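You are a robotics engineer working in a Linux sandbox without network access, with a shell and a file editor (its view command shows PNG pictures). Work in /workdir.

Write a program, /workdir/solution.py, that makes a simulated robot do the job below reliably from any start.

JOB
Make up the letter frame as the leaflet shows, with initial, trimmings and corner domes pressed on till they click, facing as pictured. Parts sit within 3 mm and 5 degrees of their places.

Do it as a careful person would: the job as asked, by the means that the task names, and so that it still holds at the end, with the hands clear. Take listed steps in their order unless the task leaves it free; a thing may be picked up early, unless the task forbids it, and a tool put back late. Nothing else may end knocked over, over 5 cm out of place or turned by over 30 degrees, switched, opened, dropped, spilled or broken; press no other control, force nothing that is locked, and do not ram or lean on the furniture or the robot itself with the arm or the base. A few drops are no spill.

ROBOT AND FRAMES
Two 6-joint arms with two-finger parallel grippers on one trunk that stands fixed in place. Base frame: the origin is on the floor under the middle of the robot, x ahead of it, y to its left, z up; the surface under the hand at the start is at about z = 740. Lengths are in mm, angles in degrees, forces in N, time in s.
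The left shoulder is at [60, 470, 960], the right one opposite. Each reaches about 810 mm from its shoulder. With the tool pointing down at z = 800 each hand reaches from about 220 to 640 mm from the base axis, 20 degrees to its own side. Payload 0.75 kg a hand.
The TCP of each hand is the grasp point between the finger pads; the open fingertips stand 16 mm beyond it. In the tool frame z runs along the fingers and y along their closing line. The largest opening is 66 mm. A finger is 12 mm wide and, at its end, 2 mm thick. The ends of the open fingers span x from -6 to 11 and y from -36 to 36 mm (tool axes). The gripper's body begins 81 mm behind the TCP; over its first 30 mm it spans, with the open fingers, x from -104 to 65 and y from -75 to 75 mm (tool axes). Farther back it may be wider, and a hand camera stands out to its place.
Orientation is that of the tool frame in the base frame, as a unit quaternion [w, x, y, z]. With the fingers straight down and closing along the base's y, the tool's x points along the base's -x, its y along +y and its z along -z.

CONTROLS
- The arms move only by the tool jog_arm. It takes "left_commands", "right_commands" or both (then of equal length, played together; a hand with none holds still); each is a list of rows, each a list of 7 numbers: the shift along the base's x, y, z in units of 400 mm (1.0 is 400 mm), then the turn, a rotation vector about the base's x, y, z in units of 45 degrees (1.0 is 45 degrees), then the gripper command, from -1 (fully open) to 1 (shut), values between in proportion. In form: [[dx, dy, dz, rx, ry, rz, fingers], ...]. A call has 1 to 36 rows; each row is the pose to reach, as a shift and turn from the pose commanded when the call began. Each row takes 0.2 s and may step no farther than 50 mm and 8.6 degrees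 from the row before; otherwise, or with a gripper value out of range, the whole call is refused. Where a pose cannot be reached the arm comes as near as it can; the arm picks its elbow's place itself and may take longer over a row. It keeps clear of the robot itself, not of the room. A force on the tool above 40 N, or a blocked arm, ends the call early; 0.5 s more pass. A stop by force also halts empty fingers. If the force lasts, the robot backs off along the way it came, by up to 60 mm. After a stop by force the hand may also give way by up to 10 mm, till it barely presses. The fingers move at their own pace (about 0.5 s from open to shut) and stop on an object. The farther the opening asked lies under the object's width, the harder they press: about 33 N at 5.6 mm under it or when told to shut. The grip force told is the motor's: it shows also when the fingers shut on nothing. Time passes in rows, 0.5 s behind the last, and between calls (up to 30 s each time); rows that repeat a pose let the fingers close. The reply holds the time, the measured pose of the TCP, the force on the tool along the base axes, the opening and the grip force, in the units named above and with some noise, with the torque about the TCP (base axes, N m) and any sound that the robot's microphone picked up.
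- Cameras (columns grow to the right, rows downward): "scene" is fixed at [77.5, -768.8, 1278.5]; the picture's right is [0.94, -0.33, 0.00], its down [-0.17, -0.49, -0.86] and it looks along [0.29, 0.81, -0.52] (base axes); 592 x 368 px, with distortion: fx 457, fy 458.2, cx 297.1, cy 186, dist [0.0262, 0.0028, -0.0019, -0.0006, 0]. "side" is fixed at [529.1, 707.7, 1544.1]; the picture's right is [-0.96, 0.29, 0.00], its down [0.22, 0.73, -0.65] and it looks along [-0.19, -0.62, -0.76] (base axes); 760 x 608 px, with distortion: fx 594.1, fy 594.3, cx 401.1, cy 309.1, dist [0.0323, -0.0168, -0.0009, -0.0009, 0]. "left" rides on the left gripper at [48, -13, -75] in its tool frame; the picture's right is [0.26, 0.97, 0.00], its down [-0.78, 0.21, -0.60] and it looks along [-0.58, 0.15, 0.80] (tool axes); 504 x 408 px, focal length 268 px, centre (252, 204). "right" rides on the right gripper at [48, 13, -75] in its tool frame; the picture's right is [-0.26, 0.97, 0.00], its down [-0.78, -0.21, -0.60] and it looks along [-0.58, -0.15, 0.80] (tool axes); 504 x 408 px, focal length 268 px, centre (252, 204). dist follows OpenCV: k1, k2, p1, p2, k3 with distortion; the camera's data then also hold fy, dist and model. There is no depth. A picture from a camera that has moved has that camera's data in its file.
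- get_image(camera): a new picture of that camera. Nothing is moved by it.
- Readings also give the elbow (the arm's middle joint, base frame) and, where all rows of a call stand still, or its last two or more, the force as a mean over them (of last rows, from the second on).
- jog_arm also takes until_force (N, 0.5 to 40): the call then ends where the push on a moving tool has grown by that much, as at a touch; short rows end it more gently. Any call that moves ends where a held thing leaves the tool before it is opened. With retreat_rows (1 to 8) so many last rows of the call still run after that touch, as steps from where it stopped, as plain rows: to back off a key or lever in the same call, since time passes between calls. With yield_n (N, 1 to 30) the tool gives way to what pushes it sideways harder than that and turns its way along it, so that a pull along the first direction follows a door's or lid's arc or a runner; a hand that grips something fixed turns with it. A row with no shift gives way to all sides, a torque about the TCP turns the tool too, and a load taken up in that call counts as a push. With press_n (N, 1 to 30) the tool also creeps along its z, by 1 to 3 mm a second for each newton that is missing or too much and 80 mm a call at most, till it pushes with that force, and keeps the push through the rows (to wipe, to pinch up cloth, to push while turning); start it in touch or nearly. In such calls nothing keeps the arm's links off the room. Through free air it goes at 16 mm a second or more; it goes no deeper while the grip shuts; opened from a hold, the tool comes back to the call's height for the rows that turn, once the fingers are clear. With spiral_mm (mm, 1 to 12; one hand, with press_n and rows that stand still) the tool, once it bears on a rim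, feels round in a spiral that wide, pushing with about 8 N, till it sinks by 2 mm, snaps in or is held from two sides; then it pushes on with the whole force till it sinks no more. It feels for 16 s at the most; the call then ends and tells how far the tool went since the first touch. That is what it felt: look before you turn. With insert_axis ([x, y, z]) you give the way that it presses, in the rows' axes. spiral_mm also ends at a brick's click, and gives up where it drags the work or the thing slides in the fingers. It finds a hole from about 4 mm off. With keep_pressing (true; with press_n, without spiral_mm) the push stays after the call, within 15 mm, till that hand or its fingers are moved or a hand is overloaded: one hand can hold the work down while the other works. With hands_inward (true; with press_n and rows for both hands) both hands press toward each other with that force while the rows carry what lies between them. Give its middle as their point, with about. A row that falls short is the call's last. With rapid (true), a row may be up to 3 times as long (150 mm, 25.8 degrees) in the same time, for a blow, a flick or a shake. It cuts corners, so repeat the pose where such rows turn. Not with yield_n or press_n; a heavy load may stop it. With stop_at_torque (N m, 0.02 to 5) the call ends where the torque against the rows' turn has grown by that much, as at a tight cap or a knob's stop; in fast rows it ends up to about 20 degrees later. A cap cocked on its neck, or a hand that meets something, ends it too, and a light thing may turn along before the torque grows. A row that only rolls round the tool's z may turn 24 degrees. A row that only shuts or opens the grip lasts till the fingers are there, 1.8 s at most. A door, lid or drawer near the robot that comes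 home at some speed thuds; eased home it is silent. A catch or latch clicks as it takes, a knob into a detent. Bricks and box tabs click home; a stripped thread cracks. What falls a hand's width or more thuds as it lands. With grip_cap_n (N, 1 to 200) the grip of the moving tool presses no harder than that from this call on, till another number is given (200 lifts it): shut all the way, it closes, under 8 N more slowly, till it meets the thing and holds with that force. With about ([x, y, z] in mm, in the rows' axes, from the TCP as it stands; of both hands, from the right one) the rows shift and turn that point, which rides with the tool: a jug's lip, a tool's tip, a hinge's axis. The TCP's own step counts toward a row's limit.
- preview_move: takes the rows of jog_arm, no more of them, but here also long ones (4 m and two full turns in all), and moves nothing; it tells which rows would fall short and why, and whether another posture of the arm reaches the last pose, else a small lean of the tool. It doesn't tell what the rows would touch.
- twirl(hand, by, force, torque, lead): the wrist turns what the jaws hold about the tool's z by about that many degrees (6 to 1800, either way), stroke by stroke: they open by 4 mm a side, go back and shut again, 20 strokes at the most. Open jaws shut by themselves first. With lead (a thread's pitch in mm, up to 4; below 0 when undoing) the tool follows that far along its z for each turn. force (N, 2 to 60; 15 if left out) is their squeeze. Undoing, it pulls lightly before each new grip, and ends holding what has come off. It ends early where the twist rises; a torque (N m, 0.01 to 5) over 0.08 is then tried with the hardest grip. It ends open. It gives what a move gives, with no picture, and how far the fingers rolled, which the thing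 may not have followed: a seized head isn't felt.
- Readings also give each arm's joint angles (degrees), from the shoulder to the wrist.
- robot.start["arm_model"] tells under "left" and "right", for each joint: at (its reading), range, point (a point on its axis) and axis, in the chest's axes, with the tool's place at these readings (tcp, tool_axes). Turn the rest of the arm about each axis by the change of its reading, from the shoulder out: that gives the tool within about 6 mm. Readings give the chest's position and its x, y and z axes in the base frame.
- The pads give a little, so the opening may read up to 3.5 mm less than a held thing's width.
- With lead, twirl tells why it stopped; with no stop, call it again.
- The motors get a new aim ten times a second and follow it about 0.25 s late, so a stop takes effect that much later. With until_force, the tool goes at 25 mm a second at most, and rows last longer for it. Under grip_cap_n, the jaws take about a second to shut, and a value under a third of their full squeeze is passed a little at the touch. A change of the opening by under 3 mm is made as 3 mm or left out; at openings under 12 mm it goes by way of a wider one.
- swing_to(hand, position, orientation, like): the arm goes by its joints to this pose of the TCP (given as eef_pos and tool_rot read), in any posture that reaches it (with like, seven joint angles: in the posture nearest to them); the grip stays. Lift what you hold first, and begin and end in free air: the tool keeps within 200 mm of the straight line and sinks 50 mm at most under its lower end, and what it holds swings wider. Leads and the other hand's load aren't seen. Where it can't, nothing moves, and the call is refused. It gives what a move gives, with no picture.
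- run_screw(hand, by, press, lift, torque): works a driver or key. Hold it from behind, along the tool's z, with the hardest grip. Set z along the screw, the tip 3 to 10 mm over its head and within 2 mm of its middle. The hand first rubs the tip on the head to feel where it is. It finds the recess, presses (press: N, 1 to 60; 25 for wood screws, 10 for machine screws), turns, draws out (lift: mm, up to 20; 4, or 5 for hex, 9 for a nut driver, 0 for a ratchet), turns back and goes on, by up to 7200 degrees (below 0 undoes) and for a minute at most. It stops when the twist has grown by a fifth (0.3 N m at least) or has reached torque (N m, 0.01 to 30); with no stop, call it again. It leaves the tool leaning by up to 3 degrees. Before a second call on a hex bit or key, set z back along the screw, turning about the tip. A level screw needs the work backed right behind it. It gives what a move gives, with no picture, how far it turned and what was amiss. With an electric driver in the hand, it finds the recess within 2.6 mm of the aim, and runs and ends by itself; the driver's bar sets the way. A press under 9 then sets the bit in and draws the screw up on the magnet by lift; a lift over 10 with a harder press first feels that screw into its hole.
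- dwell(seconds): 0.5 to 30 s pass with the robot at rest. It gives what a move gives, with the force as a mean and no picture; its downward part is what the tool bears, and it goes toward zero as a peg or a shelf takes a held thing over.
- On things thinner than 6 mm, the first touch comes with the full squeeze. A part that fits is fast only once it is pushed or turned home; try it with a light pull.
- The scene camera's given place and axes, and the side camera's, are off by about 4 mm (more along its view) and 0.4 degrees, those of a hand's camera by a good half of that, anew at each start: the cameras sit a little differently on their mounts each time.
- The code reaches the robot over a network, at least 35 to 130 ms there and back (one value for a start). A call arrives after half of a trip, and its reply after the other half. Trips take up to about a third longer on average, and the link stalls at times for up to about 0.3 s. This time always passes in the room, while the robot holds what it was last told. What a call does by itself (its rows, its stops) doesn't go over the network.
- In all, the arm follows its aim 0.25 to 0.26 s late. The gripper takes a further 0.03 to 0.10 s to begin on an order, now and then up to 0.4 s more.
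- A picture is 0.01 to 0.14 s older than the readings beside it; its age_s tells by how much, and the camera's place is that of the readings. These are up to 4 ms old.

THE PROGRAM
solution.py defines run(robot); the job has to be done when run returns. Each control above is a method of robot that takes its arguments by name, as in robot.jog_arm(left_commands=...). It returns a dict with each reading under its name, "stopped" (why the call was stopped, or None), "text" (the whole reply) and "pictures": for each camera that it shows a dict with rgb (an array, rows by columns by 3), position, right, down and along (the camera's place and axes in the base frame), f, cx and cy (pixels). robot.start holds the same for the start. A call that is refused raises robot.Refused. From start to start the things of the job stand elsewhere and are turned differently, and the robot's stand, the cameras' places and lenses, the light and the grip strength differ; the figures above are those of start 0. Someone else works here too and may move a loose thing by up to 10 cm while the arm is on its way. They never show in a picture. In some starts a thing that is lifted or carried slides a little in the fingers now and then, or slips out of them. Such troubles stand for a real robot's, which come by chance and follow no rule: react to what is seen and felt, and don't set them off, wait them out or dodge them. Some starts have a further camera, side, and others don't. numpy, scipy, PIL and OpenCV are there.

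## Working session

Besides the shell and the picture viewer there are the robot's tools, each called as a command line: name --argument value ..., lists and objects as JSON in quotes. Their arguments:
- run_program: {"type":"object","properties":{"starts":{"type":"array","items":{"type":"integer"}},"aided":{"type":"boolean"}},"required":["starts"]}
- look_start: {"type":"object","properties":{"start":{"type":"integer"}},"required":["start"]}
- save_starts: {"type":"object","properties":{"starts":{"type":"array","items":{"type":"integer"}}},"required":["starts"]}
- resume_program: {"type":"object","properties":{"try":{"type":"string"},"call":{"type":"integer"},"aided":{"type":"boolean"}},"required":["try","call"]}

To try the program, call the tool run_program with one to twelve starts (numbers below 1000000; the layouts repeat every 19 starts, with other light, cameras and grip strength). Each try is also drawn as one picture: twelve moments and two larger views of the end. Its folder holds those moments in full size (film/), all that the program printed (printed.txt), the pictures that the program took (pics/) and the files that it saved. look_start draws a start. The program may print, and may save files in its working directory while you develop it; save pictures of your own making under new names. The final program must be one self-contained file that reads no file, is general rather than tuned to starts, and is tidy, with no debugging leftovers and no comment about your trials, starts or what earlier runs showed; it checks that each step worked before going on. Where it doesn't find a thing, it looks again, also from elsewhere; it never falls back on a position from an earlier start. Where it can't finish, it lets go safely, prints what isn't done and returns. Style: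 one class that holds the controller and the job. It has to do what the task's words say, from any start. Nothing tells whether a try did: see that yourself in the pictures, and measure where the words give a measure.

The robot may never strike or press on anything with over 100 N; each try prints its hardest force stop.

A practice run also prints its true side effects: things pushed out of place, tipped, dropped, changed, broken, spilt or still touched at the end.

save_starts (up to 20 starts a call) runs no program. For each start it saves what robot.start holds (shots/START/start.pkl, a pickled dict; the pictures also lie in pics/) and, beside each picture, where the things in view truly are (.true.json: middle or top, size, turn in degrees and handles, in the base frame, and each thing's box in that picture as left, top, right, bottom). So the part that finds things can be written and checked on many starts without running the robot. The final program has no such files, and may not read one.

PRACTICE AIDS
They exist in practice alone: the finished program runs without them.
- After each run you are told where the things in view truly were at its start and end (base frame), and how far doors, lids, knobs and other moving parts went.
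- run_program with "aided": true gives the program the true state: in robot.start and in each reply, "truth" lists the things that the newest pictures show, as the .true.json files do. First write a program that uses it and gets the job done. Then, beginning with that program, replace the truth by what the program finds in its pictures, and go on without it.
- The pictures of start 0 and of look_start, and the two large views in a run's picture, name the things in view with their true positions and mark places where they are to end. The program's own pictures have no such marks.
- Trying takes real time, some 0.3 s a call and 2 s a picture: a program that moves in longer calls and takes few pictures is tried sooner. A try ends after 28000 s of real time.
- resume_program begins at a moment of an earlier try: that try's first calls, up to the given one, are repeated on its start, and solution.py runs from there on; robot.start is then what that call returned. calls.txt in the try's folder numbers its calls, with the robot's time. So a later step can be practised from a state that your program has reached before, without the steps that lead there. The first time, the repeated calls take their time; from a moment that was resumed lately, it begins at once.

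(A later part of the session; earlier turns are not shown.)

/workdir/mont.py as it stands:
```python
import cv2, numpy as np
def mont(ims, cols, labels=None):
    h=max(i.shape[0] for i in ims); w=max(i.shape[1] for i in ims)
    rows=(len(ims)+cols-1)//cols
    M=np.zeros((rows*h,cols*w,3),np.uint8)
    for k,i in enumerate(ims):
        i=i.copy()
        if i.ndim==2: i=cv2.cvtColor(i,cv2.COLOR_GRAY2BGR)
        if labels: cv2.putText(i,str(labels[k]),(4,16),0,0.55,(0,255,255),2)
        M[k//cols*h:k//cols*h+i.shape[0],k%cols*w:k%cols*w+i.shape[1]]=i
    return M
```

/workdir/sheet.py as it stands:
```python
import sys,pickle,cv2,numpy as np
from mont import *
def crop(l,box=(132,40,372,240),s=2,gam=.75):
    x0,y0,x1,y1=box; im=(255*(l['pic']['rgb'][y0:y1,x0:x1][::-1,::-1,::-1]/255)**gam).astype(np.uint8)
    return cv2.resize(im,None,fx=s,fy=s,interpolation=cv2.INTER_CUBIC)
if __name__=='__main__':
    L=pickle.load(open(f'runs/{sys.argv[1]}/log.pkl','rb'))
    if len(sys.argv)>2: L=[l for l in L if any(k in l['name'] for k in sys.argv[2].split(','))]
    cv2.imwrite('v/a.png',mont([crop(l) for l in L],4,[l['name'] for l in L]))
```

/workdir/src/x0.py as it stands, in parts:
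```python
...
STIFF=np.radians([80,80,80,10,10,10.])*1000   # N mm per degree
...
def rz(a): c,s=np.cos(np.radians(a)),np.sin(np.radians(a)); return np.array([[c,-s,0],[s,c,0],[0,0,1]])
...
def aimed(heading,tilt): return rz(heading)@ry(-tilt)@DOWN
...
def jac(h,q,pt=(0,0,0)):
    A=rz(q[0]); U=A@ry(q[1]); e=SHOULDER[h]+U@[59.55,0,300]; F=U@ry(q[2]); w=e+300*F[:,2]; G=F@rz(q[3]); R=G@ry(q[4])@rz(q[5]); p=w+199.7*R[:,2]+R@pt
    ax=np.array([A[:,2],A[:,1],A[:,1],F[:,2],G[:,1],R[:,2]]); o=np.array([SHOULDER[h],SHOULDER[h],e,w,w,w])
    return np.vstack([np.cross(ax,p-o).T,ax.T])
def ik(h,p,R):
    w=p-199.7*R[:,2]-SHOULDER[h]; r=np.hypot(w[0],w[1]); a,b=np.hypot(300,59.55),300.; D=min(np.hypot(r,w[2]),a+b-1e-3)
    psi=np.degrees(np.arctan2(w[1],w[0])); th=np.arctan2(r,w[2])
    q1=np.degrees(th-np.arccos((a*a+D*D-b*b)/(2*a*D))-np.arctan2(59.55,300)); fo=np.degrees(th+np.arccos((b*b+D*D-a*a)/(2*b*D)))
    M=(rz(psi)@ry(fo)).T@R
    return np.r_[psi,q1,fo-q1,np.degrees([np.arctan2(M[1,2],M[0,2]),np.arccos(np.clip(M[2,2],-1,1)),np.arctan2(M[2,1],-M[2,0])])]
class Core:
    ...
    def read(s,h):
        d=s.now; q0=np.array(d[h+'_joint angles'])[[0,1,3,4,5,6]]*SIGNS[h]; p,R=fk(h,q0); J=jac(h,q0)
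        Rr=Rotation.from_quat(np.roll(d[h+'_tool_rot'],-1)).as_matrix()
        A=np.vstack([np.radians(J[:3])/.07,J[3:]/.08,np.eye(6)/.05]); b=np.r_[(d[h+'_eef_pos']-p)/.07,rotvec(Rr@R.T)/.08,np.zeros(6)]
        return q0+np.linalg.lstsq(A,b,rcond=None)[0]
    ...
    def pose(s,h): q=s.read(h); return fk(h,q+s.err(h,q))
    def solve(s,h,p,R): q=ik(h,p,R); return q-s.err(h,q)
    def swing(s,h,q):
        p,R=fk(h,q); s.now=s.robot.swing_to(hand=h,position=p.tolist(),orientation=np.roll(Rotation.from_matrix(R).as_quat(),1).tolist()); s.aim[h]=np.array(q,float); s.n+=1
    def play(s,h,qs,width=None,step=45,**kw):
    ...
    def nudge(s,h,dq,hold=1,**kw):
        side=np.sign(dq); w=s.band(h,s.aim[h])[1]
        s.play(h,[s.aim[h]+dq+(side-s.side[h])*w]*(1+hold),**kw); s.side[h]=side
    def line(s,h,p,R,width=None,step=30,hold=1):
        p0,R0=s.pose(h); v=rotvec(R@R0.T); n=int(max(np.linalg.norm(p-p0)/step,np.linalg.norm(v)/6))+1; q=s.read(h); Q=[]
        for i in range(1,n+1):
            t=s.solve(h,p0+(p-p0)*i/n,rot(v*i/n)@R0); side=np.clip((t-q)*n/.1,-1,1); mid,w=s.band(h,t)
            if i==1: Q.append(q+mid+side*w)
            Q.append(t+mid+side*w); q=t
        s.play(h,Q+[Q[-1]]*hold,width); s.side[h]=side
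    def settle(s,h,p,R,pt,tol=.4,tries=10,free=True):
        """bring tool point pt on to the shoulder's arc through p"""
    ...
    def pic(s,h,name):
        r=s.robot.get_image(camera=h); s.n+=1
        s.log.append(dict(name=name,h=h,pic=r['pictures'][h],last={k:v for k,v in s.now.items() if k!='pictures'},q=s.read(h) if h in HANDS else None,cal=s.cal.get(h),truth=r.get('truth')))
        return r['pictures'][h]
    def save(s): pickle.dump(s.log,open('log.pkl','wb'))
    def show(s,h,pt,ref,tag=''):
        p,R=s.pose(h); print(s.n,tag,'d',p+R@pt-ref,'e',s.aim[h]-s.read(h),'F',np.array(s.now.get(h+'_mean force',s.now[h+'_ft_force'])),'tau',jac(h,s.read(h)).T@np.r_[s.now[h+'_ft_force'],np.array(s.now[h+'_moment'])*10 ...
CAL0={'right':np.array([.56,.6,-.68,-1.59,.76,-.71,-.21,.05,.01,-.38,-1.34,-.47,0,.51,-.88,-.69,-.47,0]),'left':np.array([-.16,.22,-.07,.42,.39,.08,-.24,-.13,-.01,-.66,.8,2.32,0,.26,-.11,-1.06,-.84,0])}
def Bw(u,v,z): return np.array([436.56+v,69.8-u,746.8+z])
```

```bash
cd /workdir; cut -c1-200 runs/010_start0/printed.txt | head -48; python sheet.py 010_start0
```

```text
3 above d [-0.88  1.63 27.61] e [-0.05  0.05 -0.   -0.49 -0.46  0.13] F [0.7 0.6 3. ] tau [-0.1  -1.03 -0.82 -0.14  0.03  0.02] w 30.0 tilt 18.0
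5 low d [0.3  0.75 5.58] e [-0.02 -0.14 -0.32 -0.8  -0.32  0.91] F [-2.9 -2.1  3. ] tau [ 0.19 -0.19  1.17  0.19  0.71 -0.01] w 30.0 tilt 17.8
(2, array([ 0.13, -0.06,  0.  ]), np.float64(-0.34))
7 at d [-0.02  0.24  0.34] e [ 0.15 -0.05 -0.04 -0.19  0.27  0.08] F [-0.1  1.5  2.2] tau [ 0.34 -0.89 -0.82 -0.03 -0.18  0.  ] w 30.0 tilt 17.7
9 shut d [-0.13 -0.08 -0.17] e [ 0.17 -0.14 -0.04 -0.19  0.27  0.08] F [-0.08  0.17  2.34] tau [ 0.17 -0.44  0.19  0.06  0.16 -0.01] w 0.0 tilt 17.7
pt [ 6.16  0.   19.09] [-0.3  -0.   -0.95]
11 lift d [-0.06  0.36 14.72] e [ 0.35 -2.16  0.09 -0.44  0.25  0.62] F [ 1.6  2.7 -4.5] tau [ 0.3   0.75 -0.78 -0.03 -0.84 -0.02] w 0.0 tilt 17.6
15 over d [ 0.41  0.51 51.15] e [-0.07 -0.62  0.64 -0.16 -0.96 -0.12] F [-0.5  0.4  2.5] tau [ 0.4  -1.37 -0.72  0.11 -0.01 -0.01] w 0.0 tilt 17.5
offset (0, 0) (0, array([ 0.02, -0.18,  0.  ]), np.float64(-5.53))
20   touch d [-0.24  0.65  5.64] e [ 0.   -0.36 -0.26 -0.23  0.06 -0.  ] F [-5.  -7.   3.8] tau [ 0.25 -0.9   1.29  0.07  1.22 -0.01] w 0.0 tilt 17.4
21   2N d [-0.17  0.58  5.58] e [-0.08  0.49  0.27  0.05  0.74 -0.19] F [1.  4.  9.3] tau [ 0.82 -6.5  -4.45  0.28 -1.42  0.02] w 0.0 tilt 17.3
      it 0 [0.5  0.57] -4.84 [-0.14 -0.33 -0.82  0.33 -0.26 -0.26] [56.7  52.77 61.88  1.1  47.01  1.2 ]
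      it 1 [ 0.19 -0.69] -6.53 [-0.06 -1.63 -0.68 -0.   -0.03 -0.09] [56.71 52.78 61.58  1.21 47.    1.21]
      it 2 [-0.77  0.13] -6.14 [-0.15 -1.63 -0.04 -0.    0.    0.02] [56.59 52.78 61.65  1.21 46.97  1.11]
      it 3 [0.33 0.59] -4.94 [ 0.15 -1.62 -0.19  0.11 -0.03 -0.18] [56.68 52.77 61.87  1.1  47.    1.31]
      it 4 [-0.18 -0.55] -6.75 [-0.02 -1.6  -0.67  0.05  0.01 -0.16] [56.68 52.76 61.59  1.16 46.96  1.28]
      it 5 [0.18 1.11] -4.27 [-0.   -1.6  -0.39  0.2   0.07 -0.19] [56.67 52.75 62.04  1.01 46.9   1.32]
      it 6 [-0.04 -0.8 ] -7.74 [ 0.17 -1.56 -0.65  0.01 -0.09  0.03] [56.7  52.72 61.48  1.2  47.06  1.09]
      it 7 [0.7  0.52] -4.65 [-0.19 -1.59 -0.41  0.02  0.07  0.02] [56.69 52.74 61.99  1.19 46.9   1.1 ]
      it 8 [-0.73 -1.26] -8.92 [-0.16 -1.56 -0.47 -0.11 -0.11  0.13] [56.64 52.72 61.27  1.32 47.08  0.99]
      it 9 [ 0.35 -0.3 ] -5.34 [ 0.   -1.6  -0.15 -0.22  0.2   0.11] [56.64 52.75 61.87  1.43 46.77  1.01]
      it 10 [-0.22  0.46] -8.25 [-0.18 -1.57  0.13  0.01 -0.61  0.03] [56.62 52.72 61.28  1.2  47.58  1.09]
offset (1, 0) (10, array([-0.22,  0.46,  0.  ]), np.float64(-8.25))
35   touch d [1.42 1.18 5.98] e [-0.   -0.15 -0.03  0.01 -0.08  0.03] F [-0.2 -0.5 10.2] tau [-0.03 -5.83 -2.95  0.01 -0.24 -0.02] w 0.0 tilt 17.3
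36   2N d [1.26 0.96 5.77] e [-0.03  0.68  0.51  0.08  0.51 -0.07] F [ 0.1 -0.3 13.7] tau [-0.12 -8.24 -4.42 -0.06 -0.72 -0.04] w 0.0 tilt 17.2
offset (-1, 0) (10, array([-0.8 ,  0.93,  0.  ]), np.float64(-7.55))
50   touch d [-0.41 -2.48  4.78] e [ 0.07  0.08 -0.81  0.2   0.44  0.02] F [-3.1 -4.9  6.2] tau [-0.06 -2.83 -0.34 -0.01  0.57  0.  ] w 0.0 tilt 17.3
51   2N d [-1.04 -3.66  4.48] e [ 0.13  0.79  0.06 -0.02  0.34  0.04] F [ 0.4  0.6 11.2] tau [-0.   -6.92 -3.93  0.04 -0.81  0.  ] w 0.0 tilt 16.7
offset (0, 1) (10, array([-0.28, -0.03,  0.  ]), np.float64(-4.77))
65   touch d [-0.17  1.47  7.35] e [-0.06 -0.32 -0.3  -0.06 -0.02  0.02] F [0.7 0.7 1.9] tau [-0.13 -1.21 -0.81 -0.04 -0.18 -0.01] w 0.0 tilt 17.5
66   2N d [-1.05  0.47  5.55] e [-0.11  0.43  0.14  0.02  0.54  0.02] F [-0.7  0.6  9.3] tau [ 0.54 -5.65 -3.1   0.19 -0.56  0.03] w 0.0 tilt 17.2
offset (0, -1) (4, array([0.07, 0.16, 0.  ]), np.float64(-3.38))
74   touch d [ 0.88 -0.42  5.47] e [-0.08 -0.61 -0.16 -0.03 -0.12 -0.1 ] F [-4.6 -6.4  2.1] tau [0.19 0.02 1.64 0.07 1.2  0.02] w 0.0 tilt 17.2
75   2N d [ 0.9  -0.63  5.18] e [-0.09  0.25  0.31  0.01  0.59 -0.11] F [ 3.1  5.9 11.1] tau [ 0.39 -7.84 -5.65  0.19 -1.79  0.01] w 0.0 tilt 17.2
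offset (2, 0) (4, array([-0.08, -0.25,  0.  ]), np.float64(-10.23))
83   touch d [1.37 1.96 5.97] e [-0.05  0.04 -0.26  0.09 -0.19  0.11] F [-4.8 -7.1  5. ] tau [ 0.07 -1.44  1.06  0.08  1.35  0.04] w 0.0 tilt 17.2
84   2N d [1.44 1.97 5.96] e [-0.01  0.92  0.24 -0.04  0.56  0.17] F [ 4.   5.7 14.5] tau [-0.16 -9.93 -6.81 -0.01 -1.99  0.  ] w 0.0 tilt 17.3
offset (-2, 0) (7, array([-0.08,  0.01,  0.  ]), np.float64(-5.55))
95   touch d [-0.65 -1.02  6.55] e [ 0.02 -0.29 -0.38 -0.01  0.01  0.11] F [ 0.1 -0.4  1.9] tau [-0.18 -0.92 -0.36 -0.08  0.12 -0.01] w 0.0 tilt 17.4
96   2N d [-1.34 -1.99  4.66] e [-0.01  0.51 -0.1   0.06  0.82  0.  ] F [2.  3.  9.4] tau [ 0.01 -6.42 -4.32 -0.   -1.31 -0.03] w 0.0 tilt 17.2
offset (0, 2) (6, array([0.15, 0.18, 0.  ]), np.float64(-4.07))
106   touch d [-2.48  0.61  4.68] e [-0.05 -0.61 -0.07  0.03 -0.36 -0.1 ] F [-3.8 -5.2  1.6] tau [ 0.23  0.26  1.55  0.03  1.16 -0.01] w 0.0 tilt 16.9
107   2N d [-5.31 -1.35 -0.97] e [-0.17 -0.09  0.07 -0.03  0.39 -0.03] F [0.6 3.6 7.9] tau [ 0.89 -5.33 -3.58  0.22 -1.01 -0.02] w 0.0 tilt 16.3
offset (0, -2) (10, array([-0.69, -0.29,  0.  ]), np.float64(-4.12))
121   touch d [ 2.05 -0.7   7.93] e [-0.08 -0.01 -0.95 -0.1   0.52 -0.05] F [0.9 1.7 2.7] tau [ 0.1  -1.81 -1.33  0.02 -0.35  0.  ] w 0.0 tilt 17.7
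122   2N d [ 1.11 -6.25 -0.92] e [ 0.1   0.09 -0.48 -0.05  0.64  0.06] F [ 1.  -1.2  5.6] tau [-0.9  -3.39 -1.78 -0.27 -0.33 -0.02] w 0.0 tilt 16.3
offset (1.5, 0) (9, array([0.07, 0.18, 0.  ]), np.float64(-6.04))
135   touch d [0.2  0.8  5.68] e [-0.06 -0.31 -0.17  0.01 -0.4  -0.1 ] F [-5.7 -9.9  4. ] tau [-0.44 -0.47  2.12 -0.01  1.77  0.08] w 0.0 tilt 17.0
```

View /workdir/v/a.png

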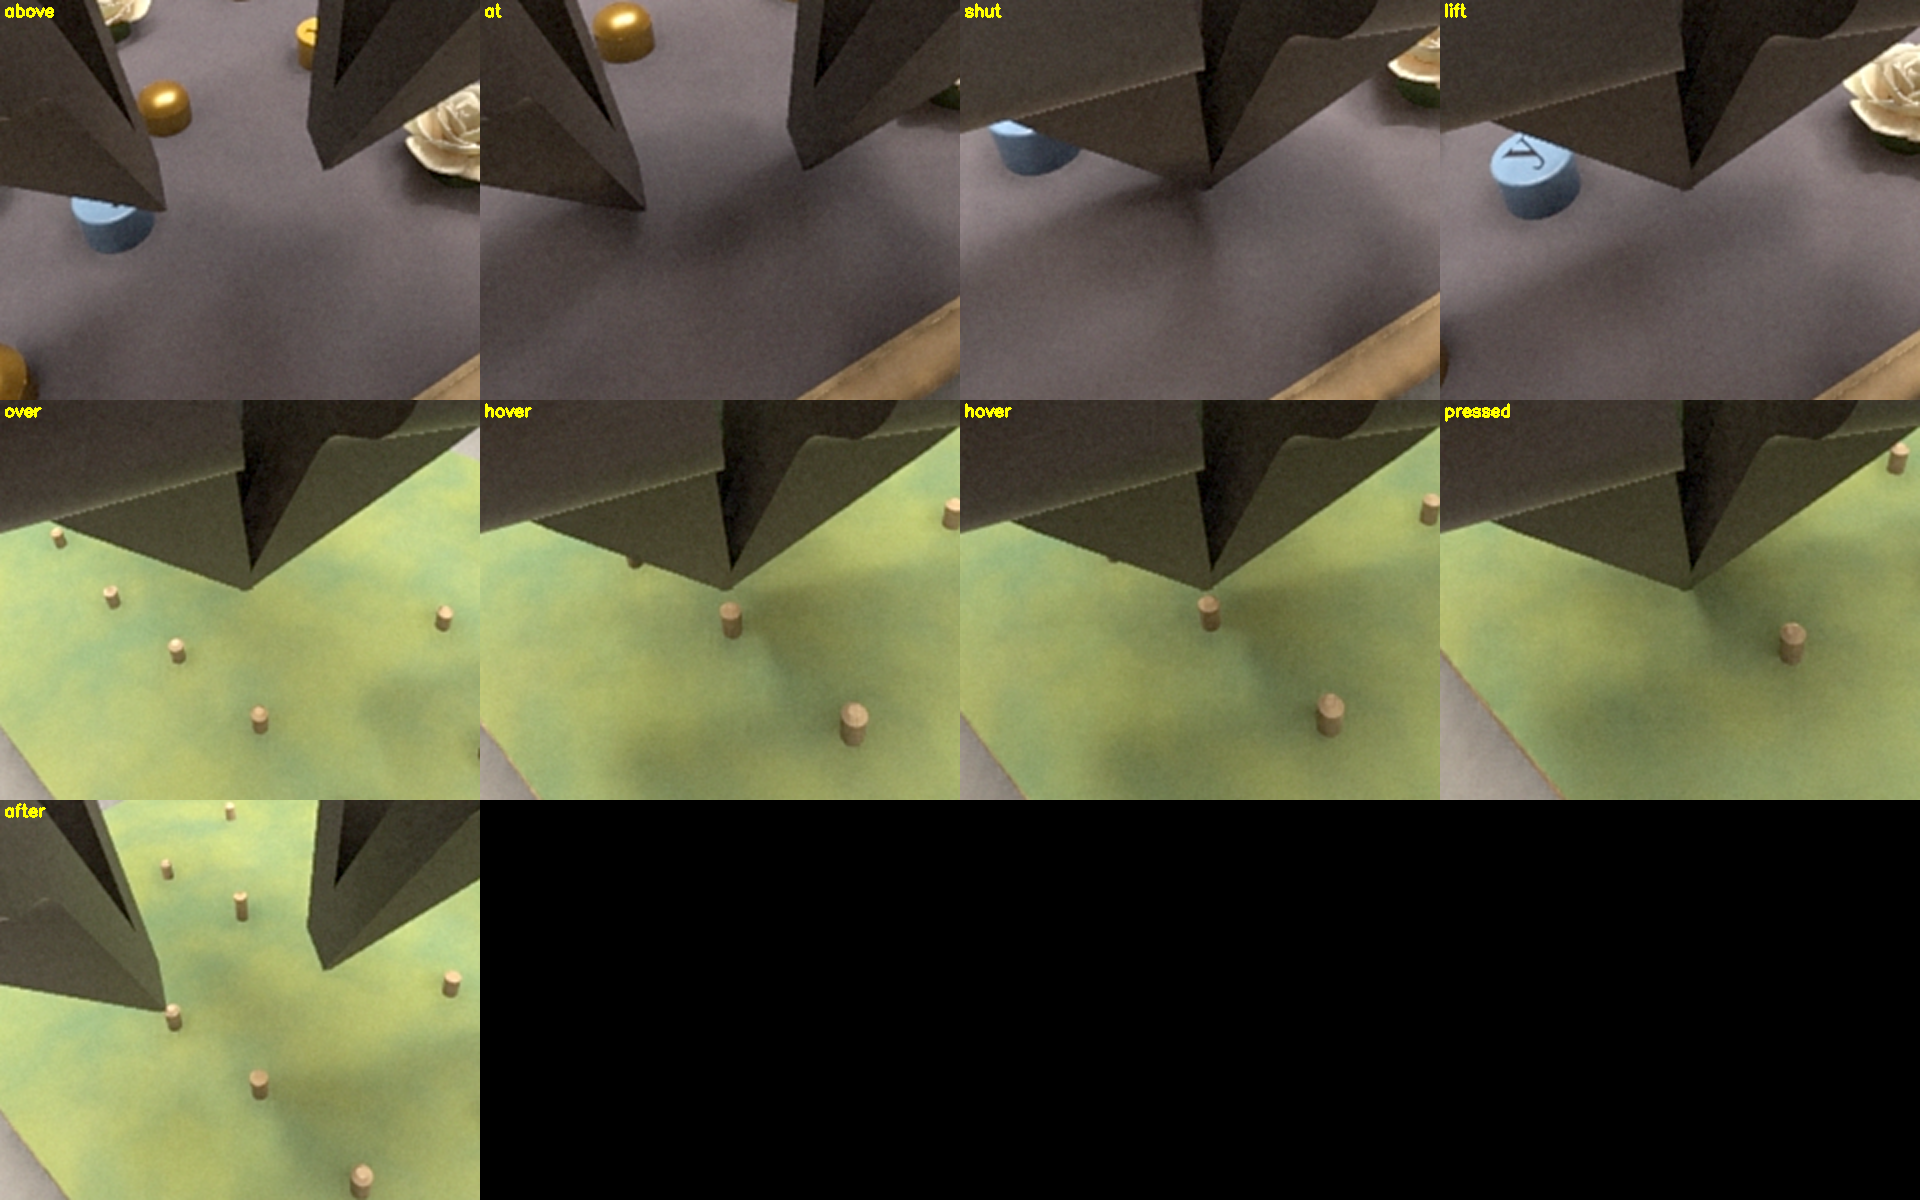

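```bash
cd /workdir; python -c "
import pickle,cv2,numpy as np
from mont import *
ims=[];lab=[]
for s in range(19):
    P=pickle.load(open(f'shots/{s}/start.pkl','rb'))['pictures']
    for c in('left','right'):
        ims.append(cv2.resize(P[c]['rgb'][::-1,::-1,::-1][120:],None,fx=.62,fy=.62,interpolation=cv2.INTER_AREA)); lab.append(f'{s}{c[0]}')
cv2.imwrite('v/a.png',mont(ims,6,lab))
"
```

```text
(no output)
```

View /workdir/v/a.png

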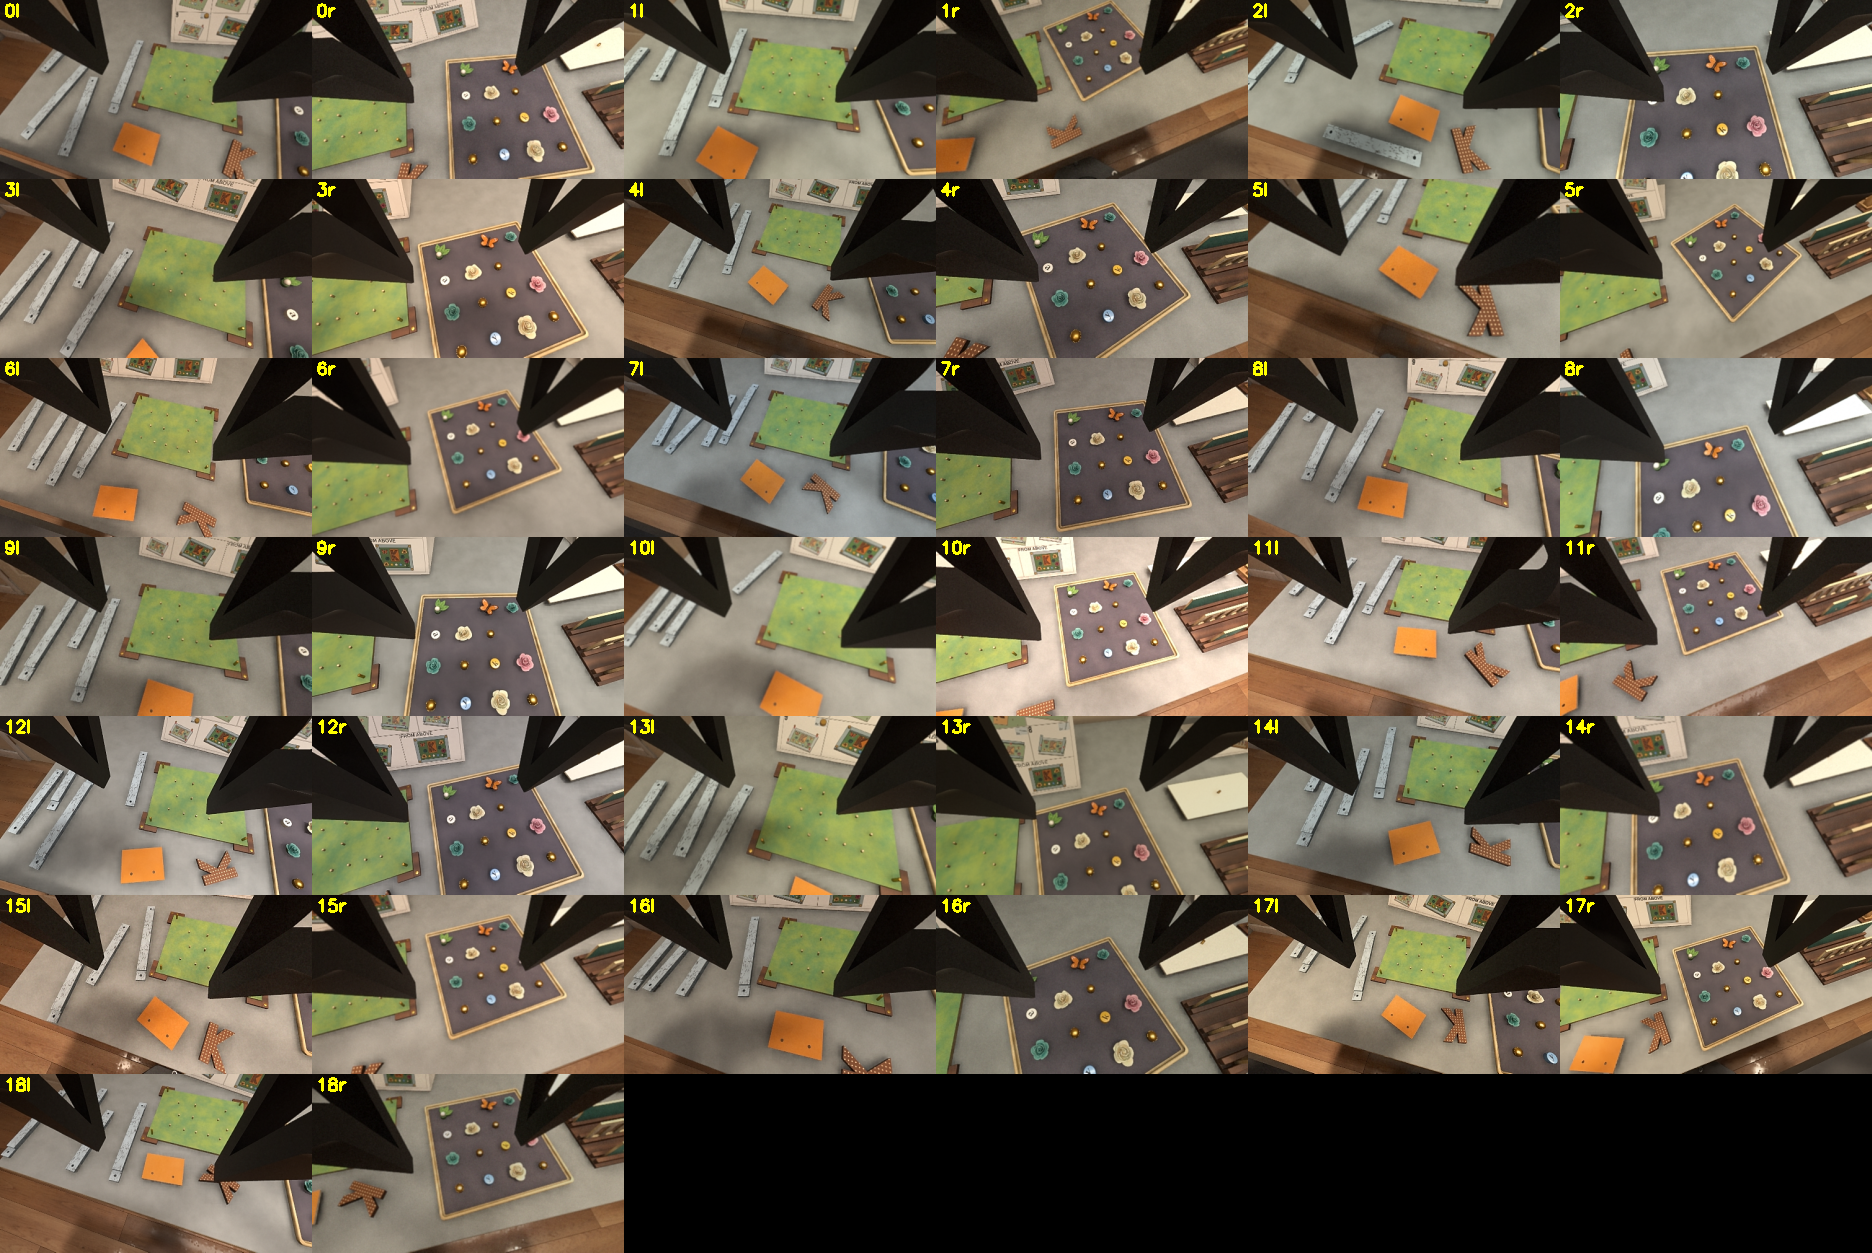

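```bash
cd /workdir; sed -i 's/^STIFF=.*/STIFF=np.array([6,6,7,2,2,2.])*1000/' src/x0.py
cat > src/x1.py <<'E'
def cs(t): return np.cos(np.radians(t)),np.sin(np.radians(t))
class X(Core):
    G=np.array([4,0,12.])
    def truth(s,h,name,near):
        s.pic(h,'look'); T=[t for t in s.log.pop()['truth'] if t['name']==name]
        return min(T,key=lambda t:np.linalg.norm(np.array(t['centre'][:2])-near[:2])) if T else None
    def pick(s,h,name,O,heading,t,clear,wopen,off=(0,0)):
        R=aimed(heading,t); c,n=cs(t); zG=clear+4.5*c+4.2*n; O=np.array(O,float); yaw=0
        def at(): return O+zG*UP+rz(yaw)@[*off,0]
        s.play(h,[s.solve(h,at()+70*UP-R@s.G,R)],width=wopen)
        for z in(35,30):
            s.line(h,at()+z*UP-R@s.G,R); T=s.truth(h,name,O)
            if T is not None:
                if np.linalg.norm(O[:2]-T['centre'][:2])>8: print('moved',T)
                if name!='leaf sprig': O[:2]=T['centre'][:2]
                yaw=T['yaw']
        s.pic(h,name+' above'); s.line(h,at()+4*UP-R@s.G,R,step=8)
        print(name,s.settle(h,at(),R,s.G,.6,free=False)); s.pic(h,name+' at')
        s.play(h,[s.aim[h]]*5,width=0); s.show(h,s.G,at(),'shut'); s.pic(h,name+' shut')
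        pp,RR=s.pose(h); s.pt=RR.T@(O-pp); s.Rh=RR.T@rz(yaw); print('pt',s.pt)
        s.line(h,pp+12*UP,RR,step=4); s.line(h,pp+55*UP,RR); s.pic(h,name+' lift'); pp,RR=s.pose(h); print('held',pp+RR@s.pt,[t for t in s.log[-1]['truth'] if t['name']==name and t['centre'][2]>770])
        s.R=RR
    def peck(s,h,P,top,R,d):
        pt=s.pt; rad=rz(s.aim[h][0]); T=P+rad@[*d,0]+top*UP
        s.line(h,T+9*UP-R@pt,R,step=4); s.line(h,T+5*UP+rad@[1.5,0,0]-R@pt,R,step=4)
        k=s.settle(h,T,R,pt,.4,free=2.)
        q=s.read(h); J=np.radians(jac(h,q,pt)[:3]); pp,RR=s.pose(h); dz=T[2]-.5-(pp+RR@pt)[2]
        s.nudge(h,np.array([0,dz/J[2,1],0,0,0,0])); a=s.aim[h]; o=f'{s.n} off {d} it {k[0]}'
        def st(): pp,RR=s.pose(h); return f" | {rad.T@(pp+RR@pt-P)} Fz {s.now[h+'_ft_force'][2]}"
        o+=st(); ff=jac(h,q,pt)[:3].T@-UP/STIFF
        s.play(h,[a+ff*f for f in(1.5,3,3)]); print(o+st()); return a,ff
    def press(s,h,P,name,top=22):
        pp,RR=s.pose(h); z=(pp+RR@s.pt-P)[2]; q=s.read(h); a=s.aim[h].copy(); ff=jac(h,q,s.pt)[:3].T@-UP/STIFF; f=0
        while f<32 and not s.now['stopped'] and s.now[h+'_ft_force'][2]<29:
            f+=3; s.play(h,[a+ff*f]*2); s.show(h,s.pt,P,f'F{f}')
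            if 'click' in s.now['text']: break
        s.pic(h,name+' pressed')
        s.play(h,[a+ff*f*k for k in(.6,.3,0)]+[a-3*ff]*2); s.show(h,s.pt,P,'relax')
    def leave(s,h,w,name):
        s.play(h,[s.aim[h]]*4,width=w); pp,RR=s.pose(h); s.line(h,pp+25*UP,RR,step=6); s.pic(h,name+' after');print([t for t in s.log[-1]['truth'] if t['name']==name]); s.line(h,pp+70*UP,RR)
    def place(s,h,P,top,turn,name,w,offs):
        R=rz(turn)@s.R; s.play(h,[s.solve(h,P+60*UP-R@s.pt,R)]); s.line(h,P+(top+14)*UP-R@s.pt,R); s.pic(h,name+' hover'); Z=[]
        for d in offs:
            a,ff=s.peck(h,P,top,R,d); pp,RR=s.pose(h); Z.append((pp+RR@s.pt-P)[2]); s.play(h,[a])
        s.peck(h,P,top,R,offs[int(np.argmin(Z))]); s.pic(h,name+' on'); s.press(h,P,name); s.leave(h,w,name)
CROSS=[(0,0),(1,0),(-1,0),(0,1),(0,-1),(2,0),(-2,0),(0,2),(0,-2),(3,0),(-3,0),(0,3),(0,-3)]
E
cat > src/e8.py <<'E'
def run(robot):
    b=X(robot); b.cal=CAL0; h='right'
    b.swing('left',ik('left',np.array([300,330,950.]),aimed(-30,10))); b.swing(h,ik(h,np.array([330,-250,900.]),aimed(0,0)))
    try:
        b.pick(h,'white bead',(416.6,-176.8,744.8),5,18,2,30); b.place(h,Bw(0,-47,0),6,53,'white bead',30,CROSS)
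        b.pick(h,'small rose',(358,-169,744.8),-5,18,2,42); b.place(h,Bw(50,8,0),6,57,'small rose',36,CROSS)
        b.pick(h,'corner dome',(404,-292,744.8),-10,10,2,30); b.place(h,Bw(104,-79,0),18,60,'corner dome',30,CROSS)
    finally: b.save()
E
cat src/x0.py src/x1.py src/e8.py > solution.py
```

```text
(no output)
```

run_program --starts '[0]' --aided true

```text
start 0: the program ran to its end; ended at 544 s after 508 calls; force stops 0; side effects: none; picture: runs/011_start0/film.png
truly, at the start (base frame, mm): long moulding middle [425.0, 238.0, 746.0], turned 1.0 degrees; short moulding middle [295.0, 308.0, 746.0], turned 7.0 degrees; long moulding middle [326.0, 381.0, 746.0], turned 168.0 degrees; short moulding middle [455.0, 456.0, 746.0], turned -8.0 degrees; mount card middle [265.0, 158.0, 752.0], turned -4.0 degrees; dotted initial middle [283.0, -49.0, 746.0], turned -108.0 degrees; corner dome middle [298.0, -162.0, 751.0], turned -97.0 degrees; corner dome middle [277.0, -335.0, 751.0], turned -97.0 degrees; corner dome middle [351.0, -227.0, 751.0], turned -97.0 degrees; corner dome middle [404.0, -292.0, 751.0], turned -97.0 degrees; large rose middle [411.0, -234.0, 755.0], turned -97.0 degrees; large rose middle [284.0, -277.0, 755.0], turned -27.0 degrees; small rose middle [358.0, -169.0, 753.0], turned -67.0 degrees; small rose middle [456.0, -356.0, 753.0], turned 43.0 degrees; medium rose middle [337.0, -342.0, 754.0], turned -87.0 degrees; leaf sprig middle [484.0, -191.0, 753.0], turned -47.0 degrees
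truly, at the end (base frame, mm): long moulding middle [425.0, 238.0, 746.0], turned 1.0 degrees; short moulding middle [295.0, 308.0, 746.0], turned 7.0 degrees; long moulding middle [326.0, 381.0, 746.0], turned 168.0 degrees; short moulding middle [455.0, 456.0, 746.0], turned -8.0 degrees; mount card middle [265.0, 158.0, 752.0], turned -4.0 degrees; dotted initial middle [283.0, -49.0, 746.0], turned -108.0 degrees; corner dome middle [298.0, -162.0, 751.0], turned -97.0 degrees; corner dome middle [277.0, -335.0, 751.0], turned -97.0 degrees; corner dome middle [351.0, -227.0, 751.0], turned -97.0 degrees; corner dome middle [362.0, -33.0, 770.0], turned -58.0 degrees; large rose middle [411.0, -234.0, 755.0], turned -97.0 degrees; large rose middle [284.0, -277.0, 755.0], turned -27.0 degrees; small rose middle [445.0, 19.0, 757.0], turned -12.0 degrees; small rose middle [456.0, -356.0, 753.0], turned 43.0 degrees; medium rose middle [337.0, -342.0, 754.0], turned -87.0 degrees; leaf sprig middle [484.0, -191.0, 753.0], turned -47.0 degrees
0.8
479 off (0, -3) it 3 | [ 0.96 -3.18 20.81] Fz 7.1 | [ 0.96 -3.18 20.71] Fz 10.7
489 off (1, 0) it 5 | [ 2.51  0.11 20.71] Fz 6.6 | [ 2.51  0.11 20.71] Fz 9.4
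492 F3 d [ 1.47  2.13 20.6 ] e [ 0.04  0.9  -0.49  0.08  0.32  0.12] F [-0.4 -0.1 12.5] tau [ 0.14 -6.33 -3.23  0.05 -0.11  0.01] w 14.8 tilt 9.7
493 F6 d [ 1.48  2.12 20.6 ] e [ 0.05  1.16 -0.37  0.07  0.38  0.31] F [-1.2 -1.6 12. ] tau [ 0.05 -6.02 -2.73 -0.04 -0.   -0.02] w 14.8 tilt 9.7
494 F9 d [ 1.54  2.2  20.43] e [ 0.04  1.38 -0.18  0.08  0.39 -0.08] F [-2.2 -3.9 14.2] tau [-0.23 -6.81 -2.53 -0.07  0.36  0.02] w 14.8 tilt 9.7
495 F12 d [ 1.55  2.21 20.02] e [ 0.04  1.57 -0.    0.08  0.41 -0.08] F [-1.6 -3.3 12.7] tau [-0.25 -6.28 -2.52 -0.1   0.13 -0.04] w 14.8 tilt 9.6
496 F15 d [ 1.71  2.4  19.63] e [-0.02  1.75  0.2   0.29  0.46 -0.18] F [-0.9 -2.2 15.2] tau [-0.26 -7.87 -3.73 -0.08 -0.24 -0.01] w 14.8 tilt 9.7
497 F18 d [ 1.97  2.24 19.39] e [0.08 2.   0.31 0.07 0.56 0.1 ] F [ 2.5  3.  16.4] tau [-0.18 -9.21 -5.92 -0.11 -1.13 -0.02] w 14.8 tilt 9.6
498 F21 d [ 1.95  2.63 17.81] e [0.06 2.07 0.45 0.08 0.84 0.12] F [ 4.3  4.5 15.8] tau [-0.53 -9.31 -6.56 -0.19 -1.57 -0.01] w 14.9 tilt 9.7
499 F24 d [ 0.43  0.58 12.54] e [ 0.07  1.83  0.44 -0.01  0.9   0.12] F [ 1.3  3.1 18. ] tau [  0.37 -10.28  -6.45   0.03  -1.38  -0.02] w 14.8 tilt 9.1
500 F27 d [ 0.34  0.59 12.52] e [ 0.06  2.09  0.58 -0.02  0.93  0.11] F [ 2.6  2.7 18. ] tau [ -0.34 -10.43  -6.66  -0.08  -1.53   0.01] w 14.8 tilt 9.1
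501 F30 d [ 0.23  0.46 12.34] e [ 0.06  2.33  0.72 -0.02  0.92  0.11] F [ 3.9  4.7 17.7] tau [ -0.28 -10.66  -7.4   -0.08  -1.96  -0.01] w 14.8 tilt 9.0
502 F33 d [-0.57 -0.9   9.36] e [0.04 2.46 0.45 0.09 1.37 0.12] F [ 6.   9.9 16.7] tau [  0.39 -10.8   -8.76   0.05  -2.67  -0.04] w 14.9 tilt 8.9
504 relax d [-0.79 -0.67 10.99] e [ 0.07 -0.84 -0.39 -0.13 -0.24  0.3 ] F [-1.1 -1.9  1.1] tau [-0.12 -0.1   0.57  0.01  0.49  0.03] w 14.6 tilt 8.4
[{'name': 'corner dome', 'centre': [298.0, -162.0, 751.0], 'size': [16.0, 16.0, 13.0], 'yaw': -97.0, 'tilt': 0, 'foot_top_z': [744.0, 757.0]}, {'name': 'corner dome', 'centre': [277.0, -335.0, 751.0], 'size': [16.0, 16.0, 13.0], 'yaw': -97.0, 'tilt': 0, 'foot_top_z': [744.0, 757.0]}, {'name': 'corner dome', 'centre': [351.0, -227.0, 751.0], 'size': [16.0, 16.0, 13.0], 'yaw': -97.0, 'tilt': 0, 'foot_top_z': [744.0, 757.0]}, {'name': 'corner dome', 'centre': [362.0, -33.0, 770.0], 'size': [16.0, 16.0, 13.0], 'yaw': -58.0, 'tilt': 41, 'foot_top_z': [759.0, 781.0]}]
```

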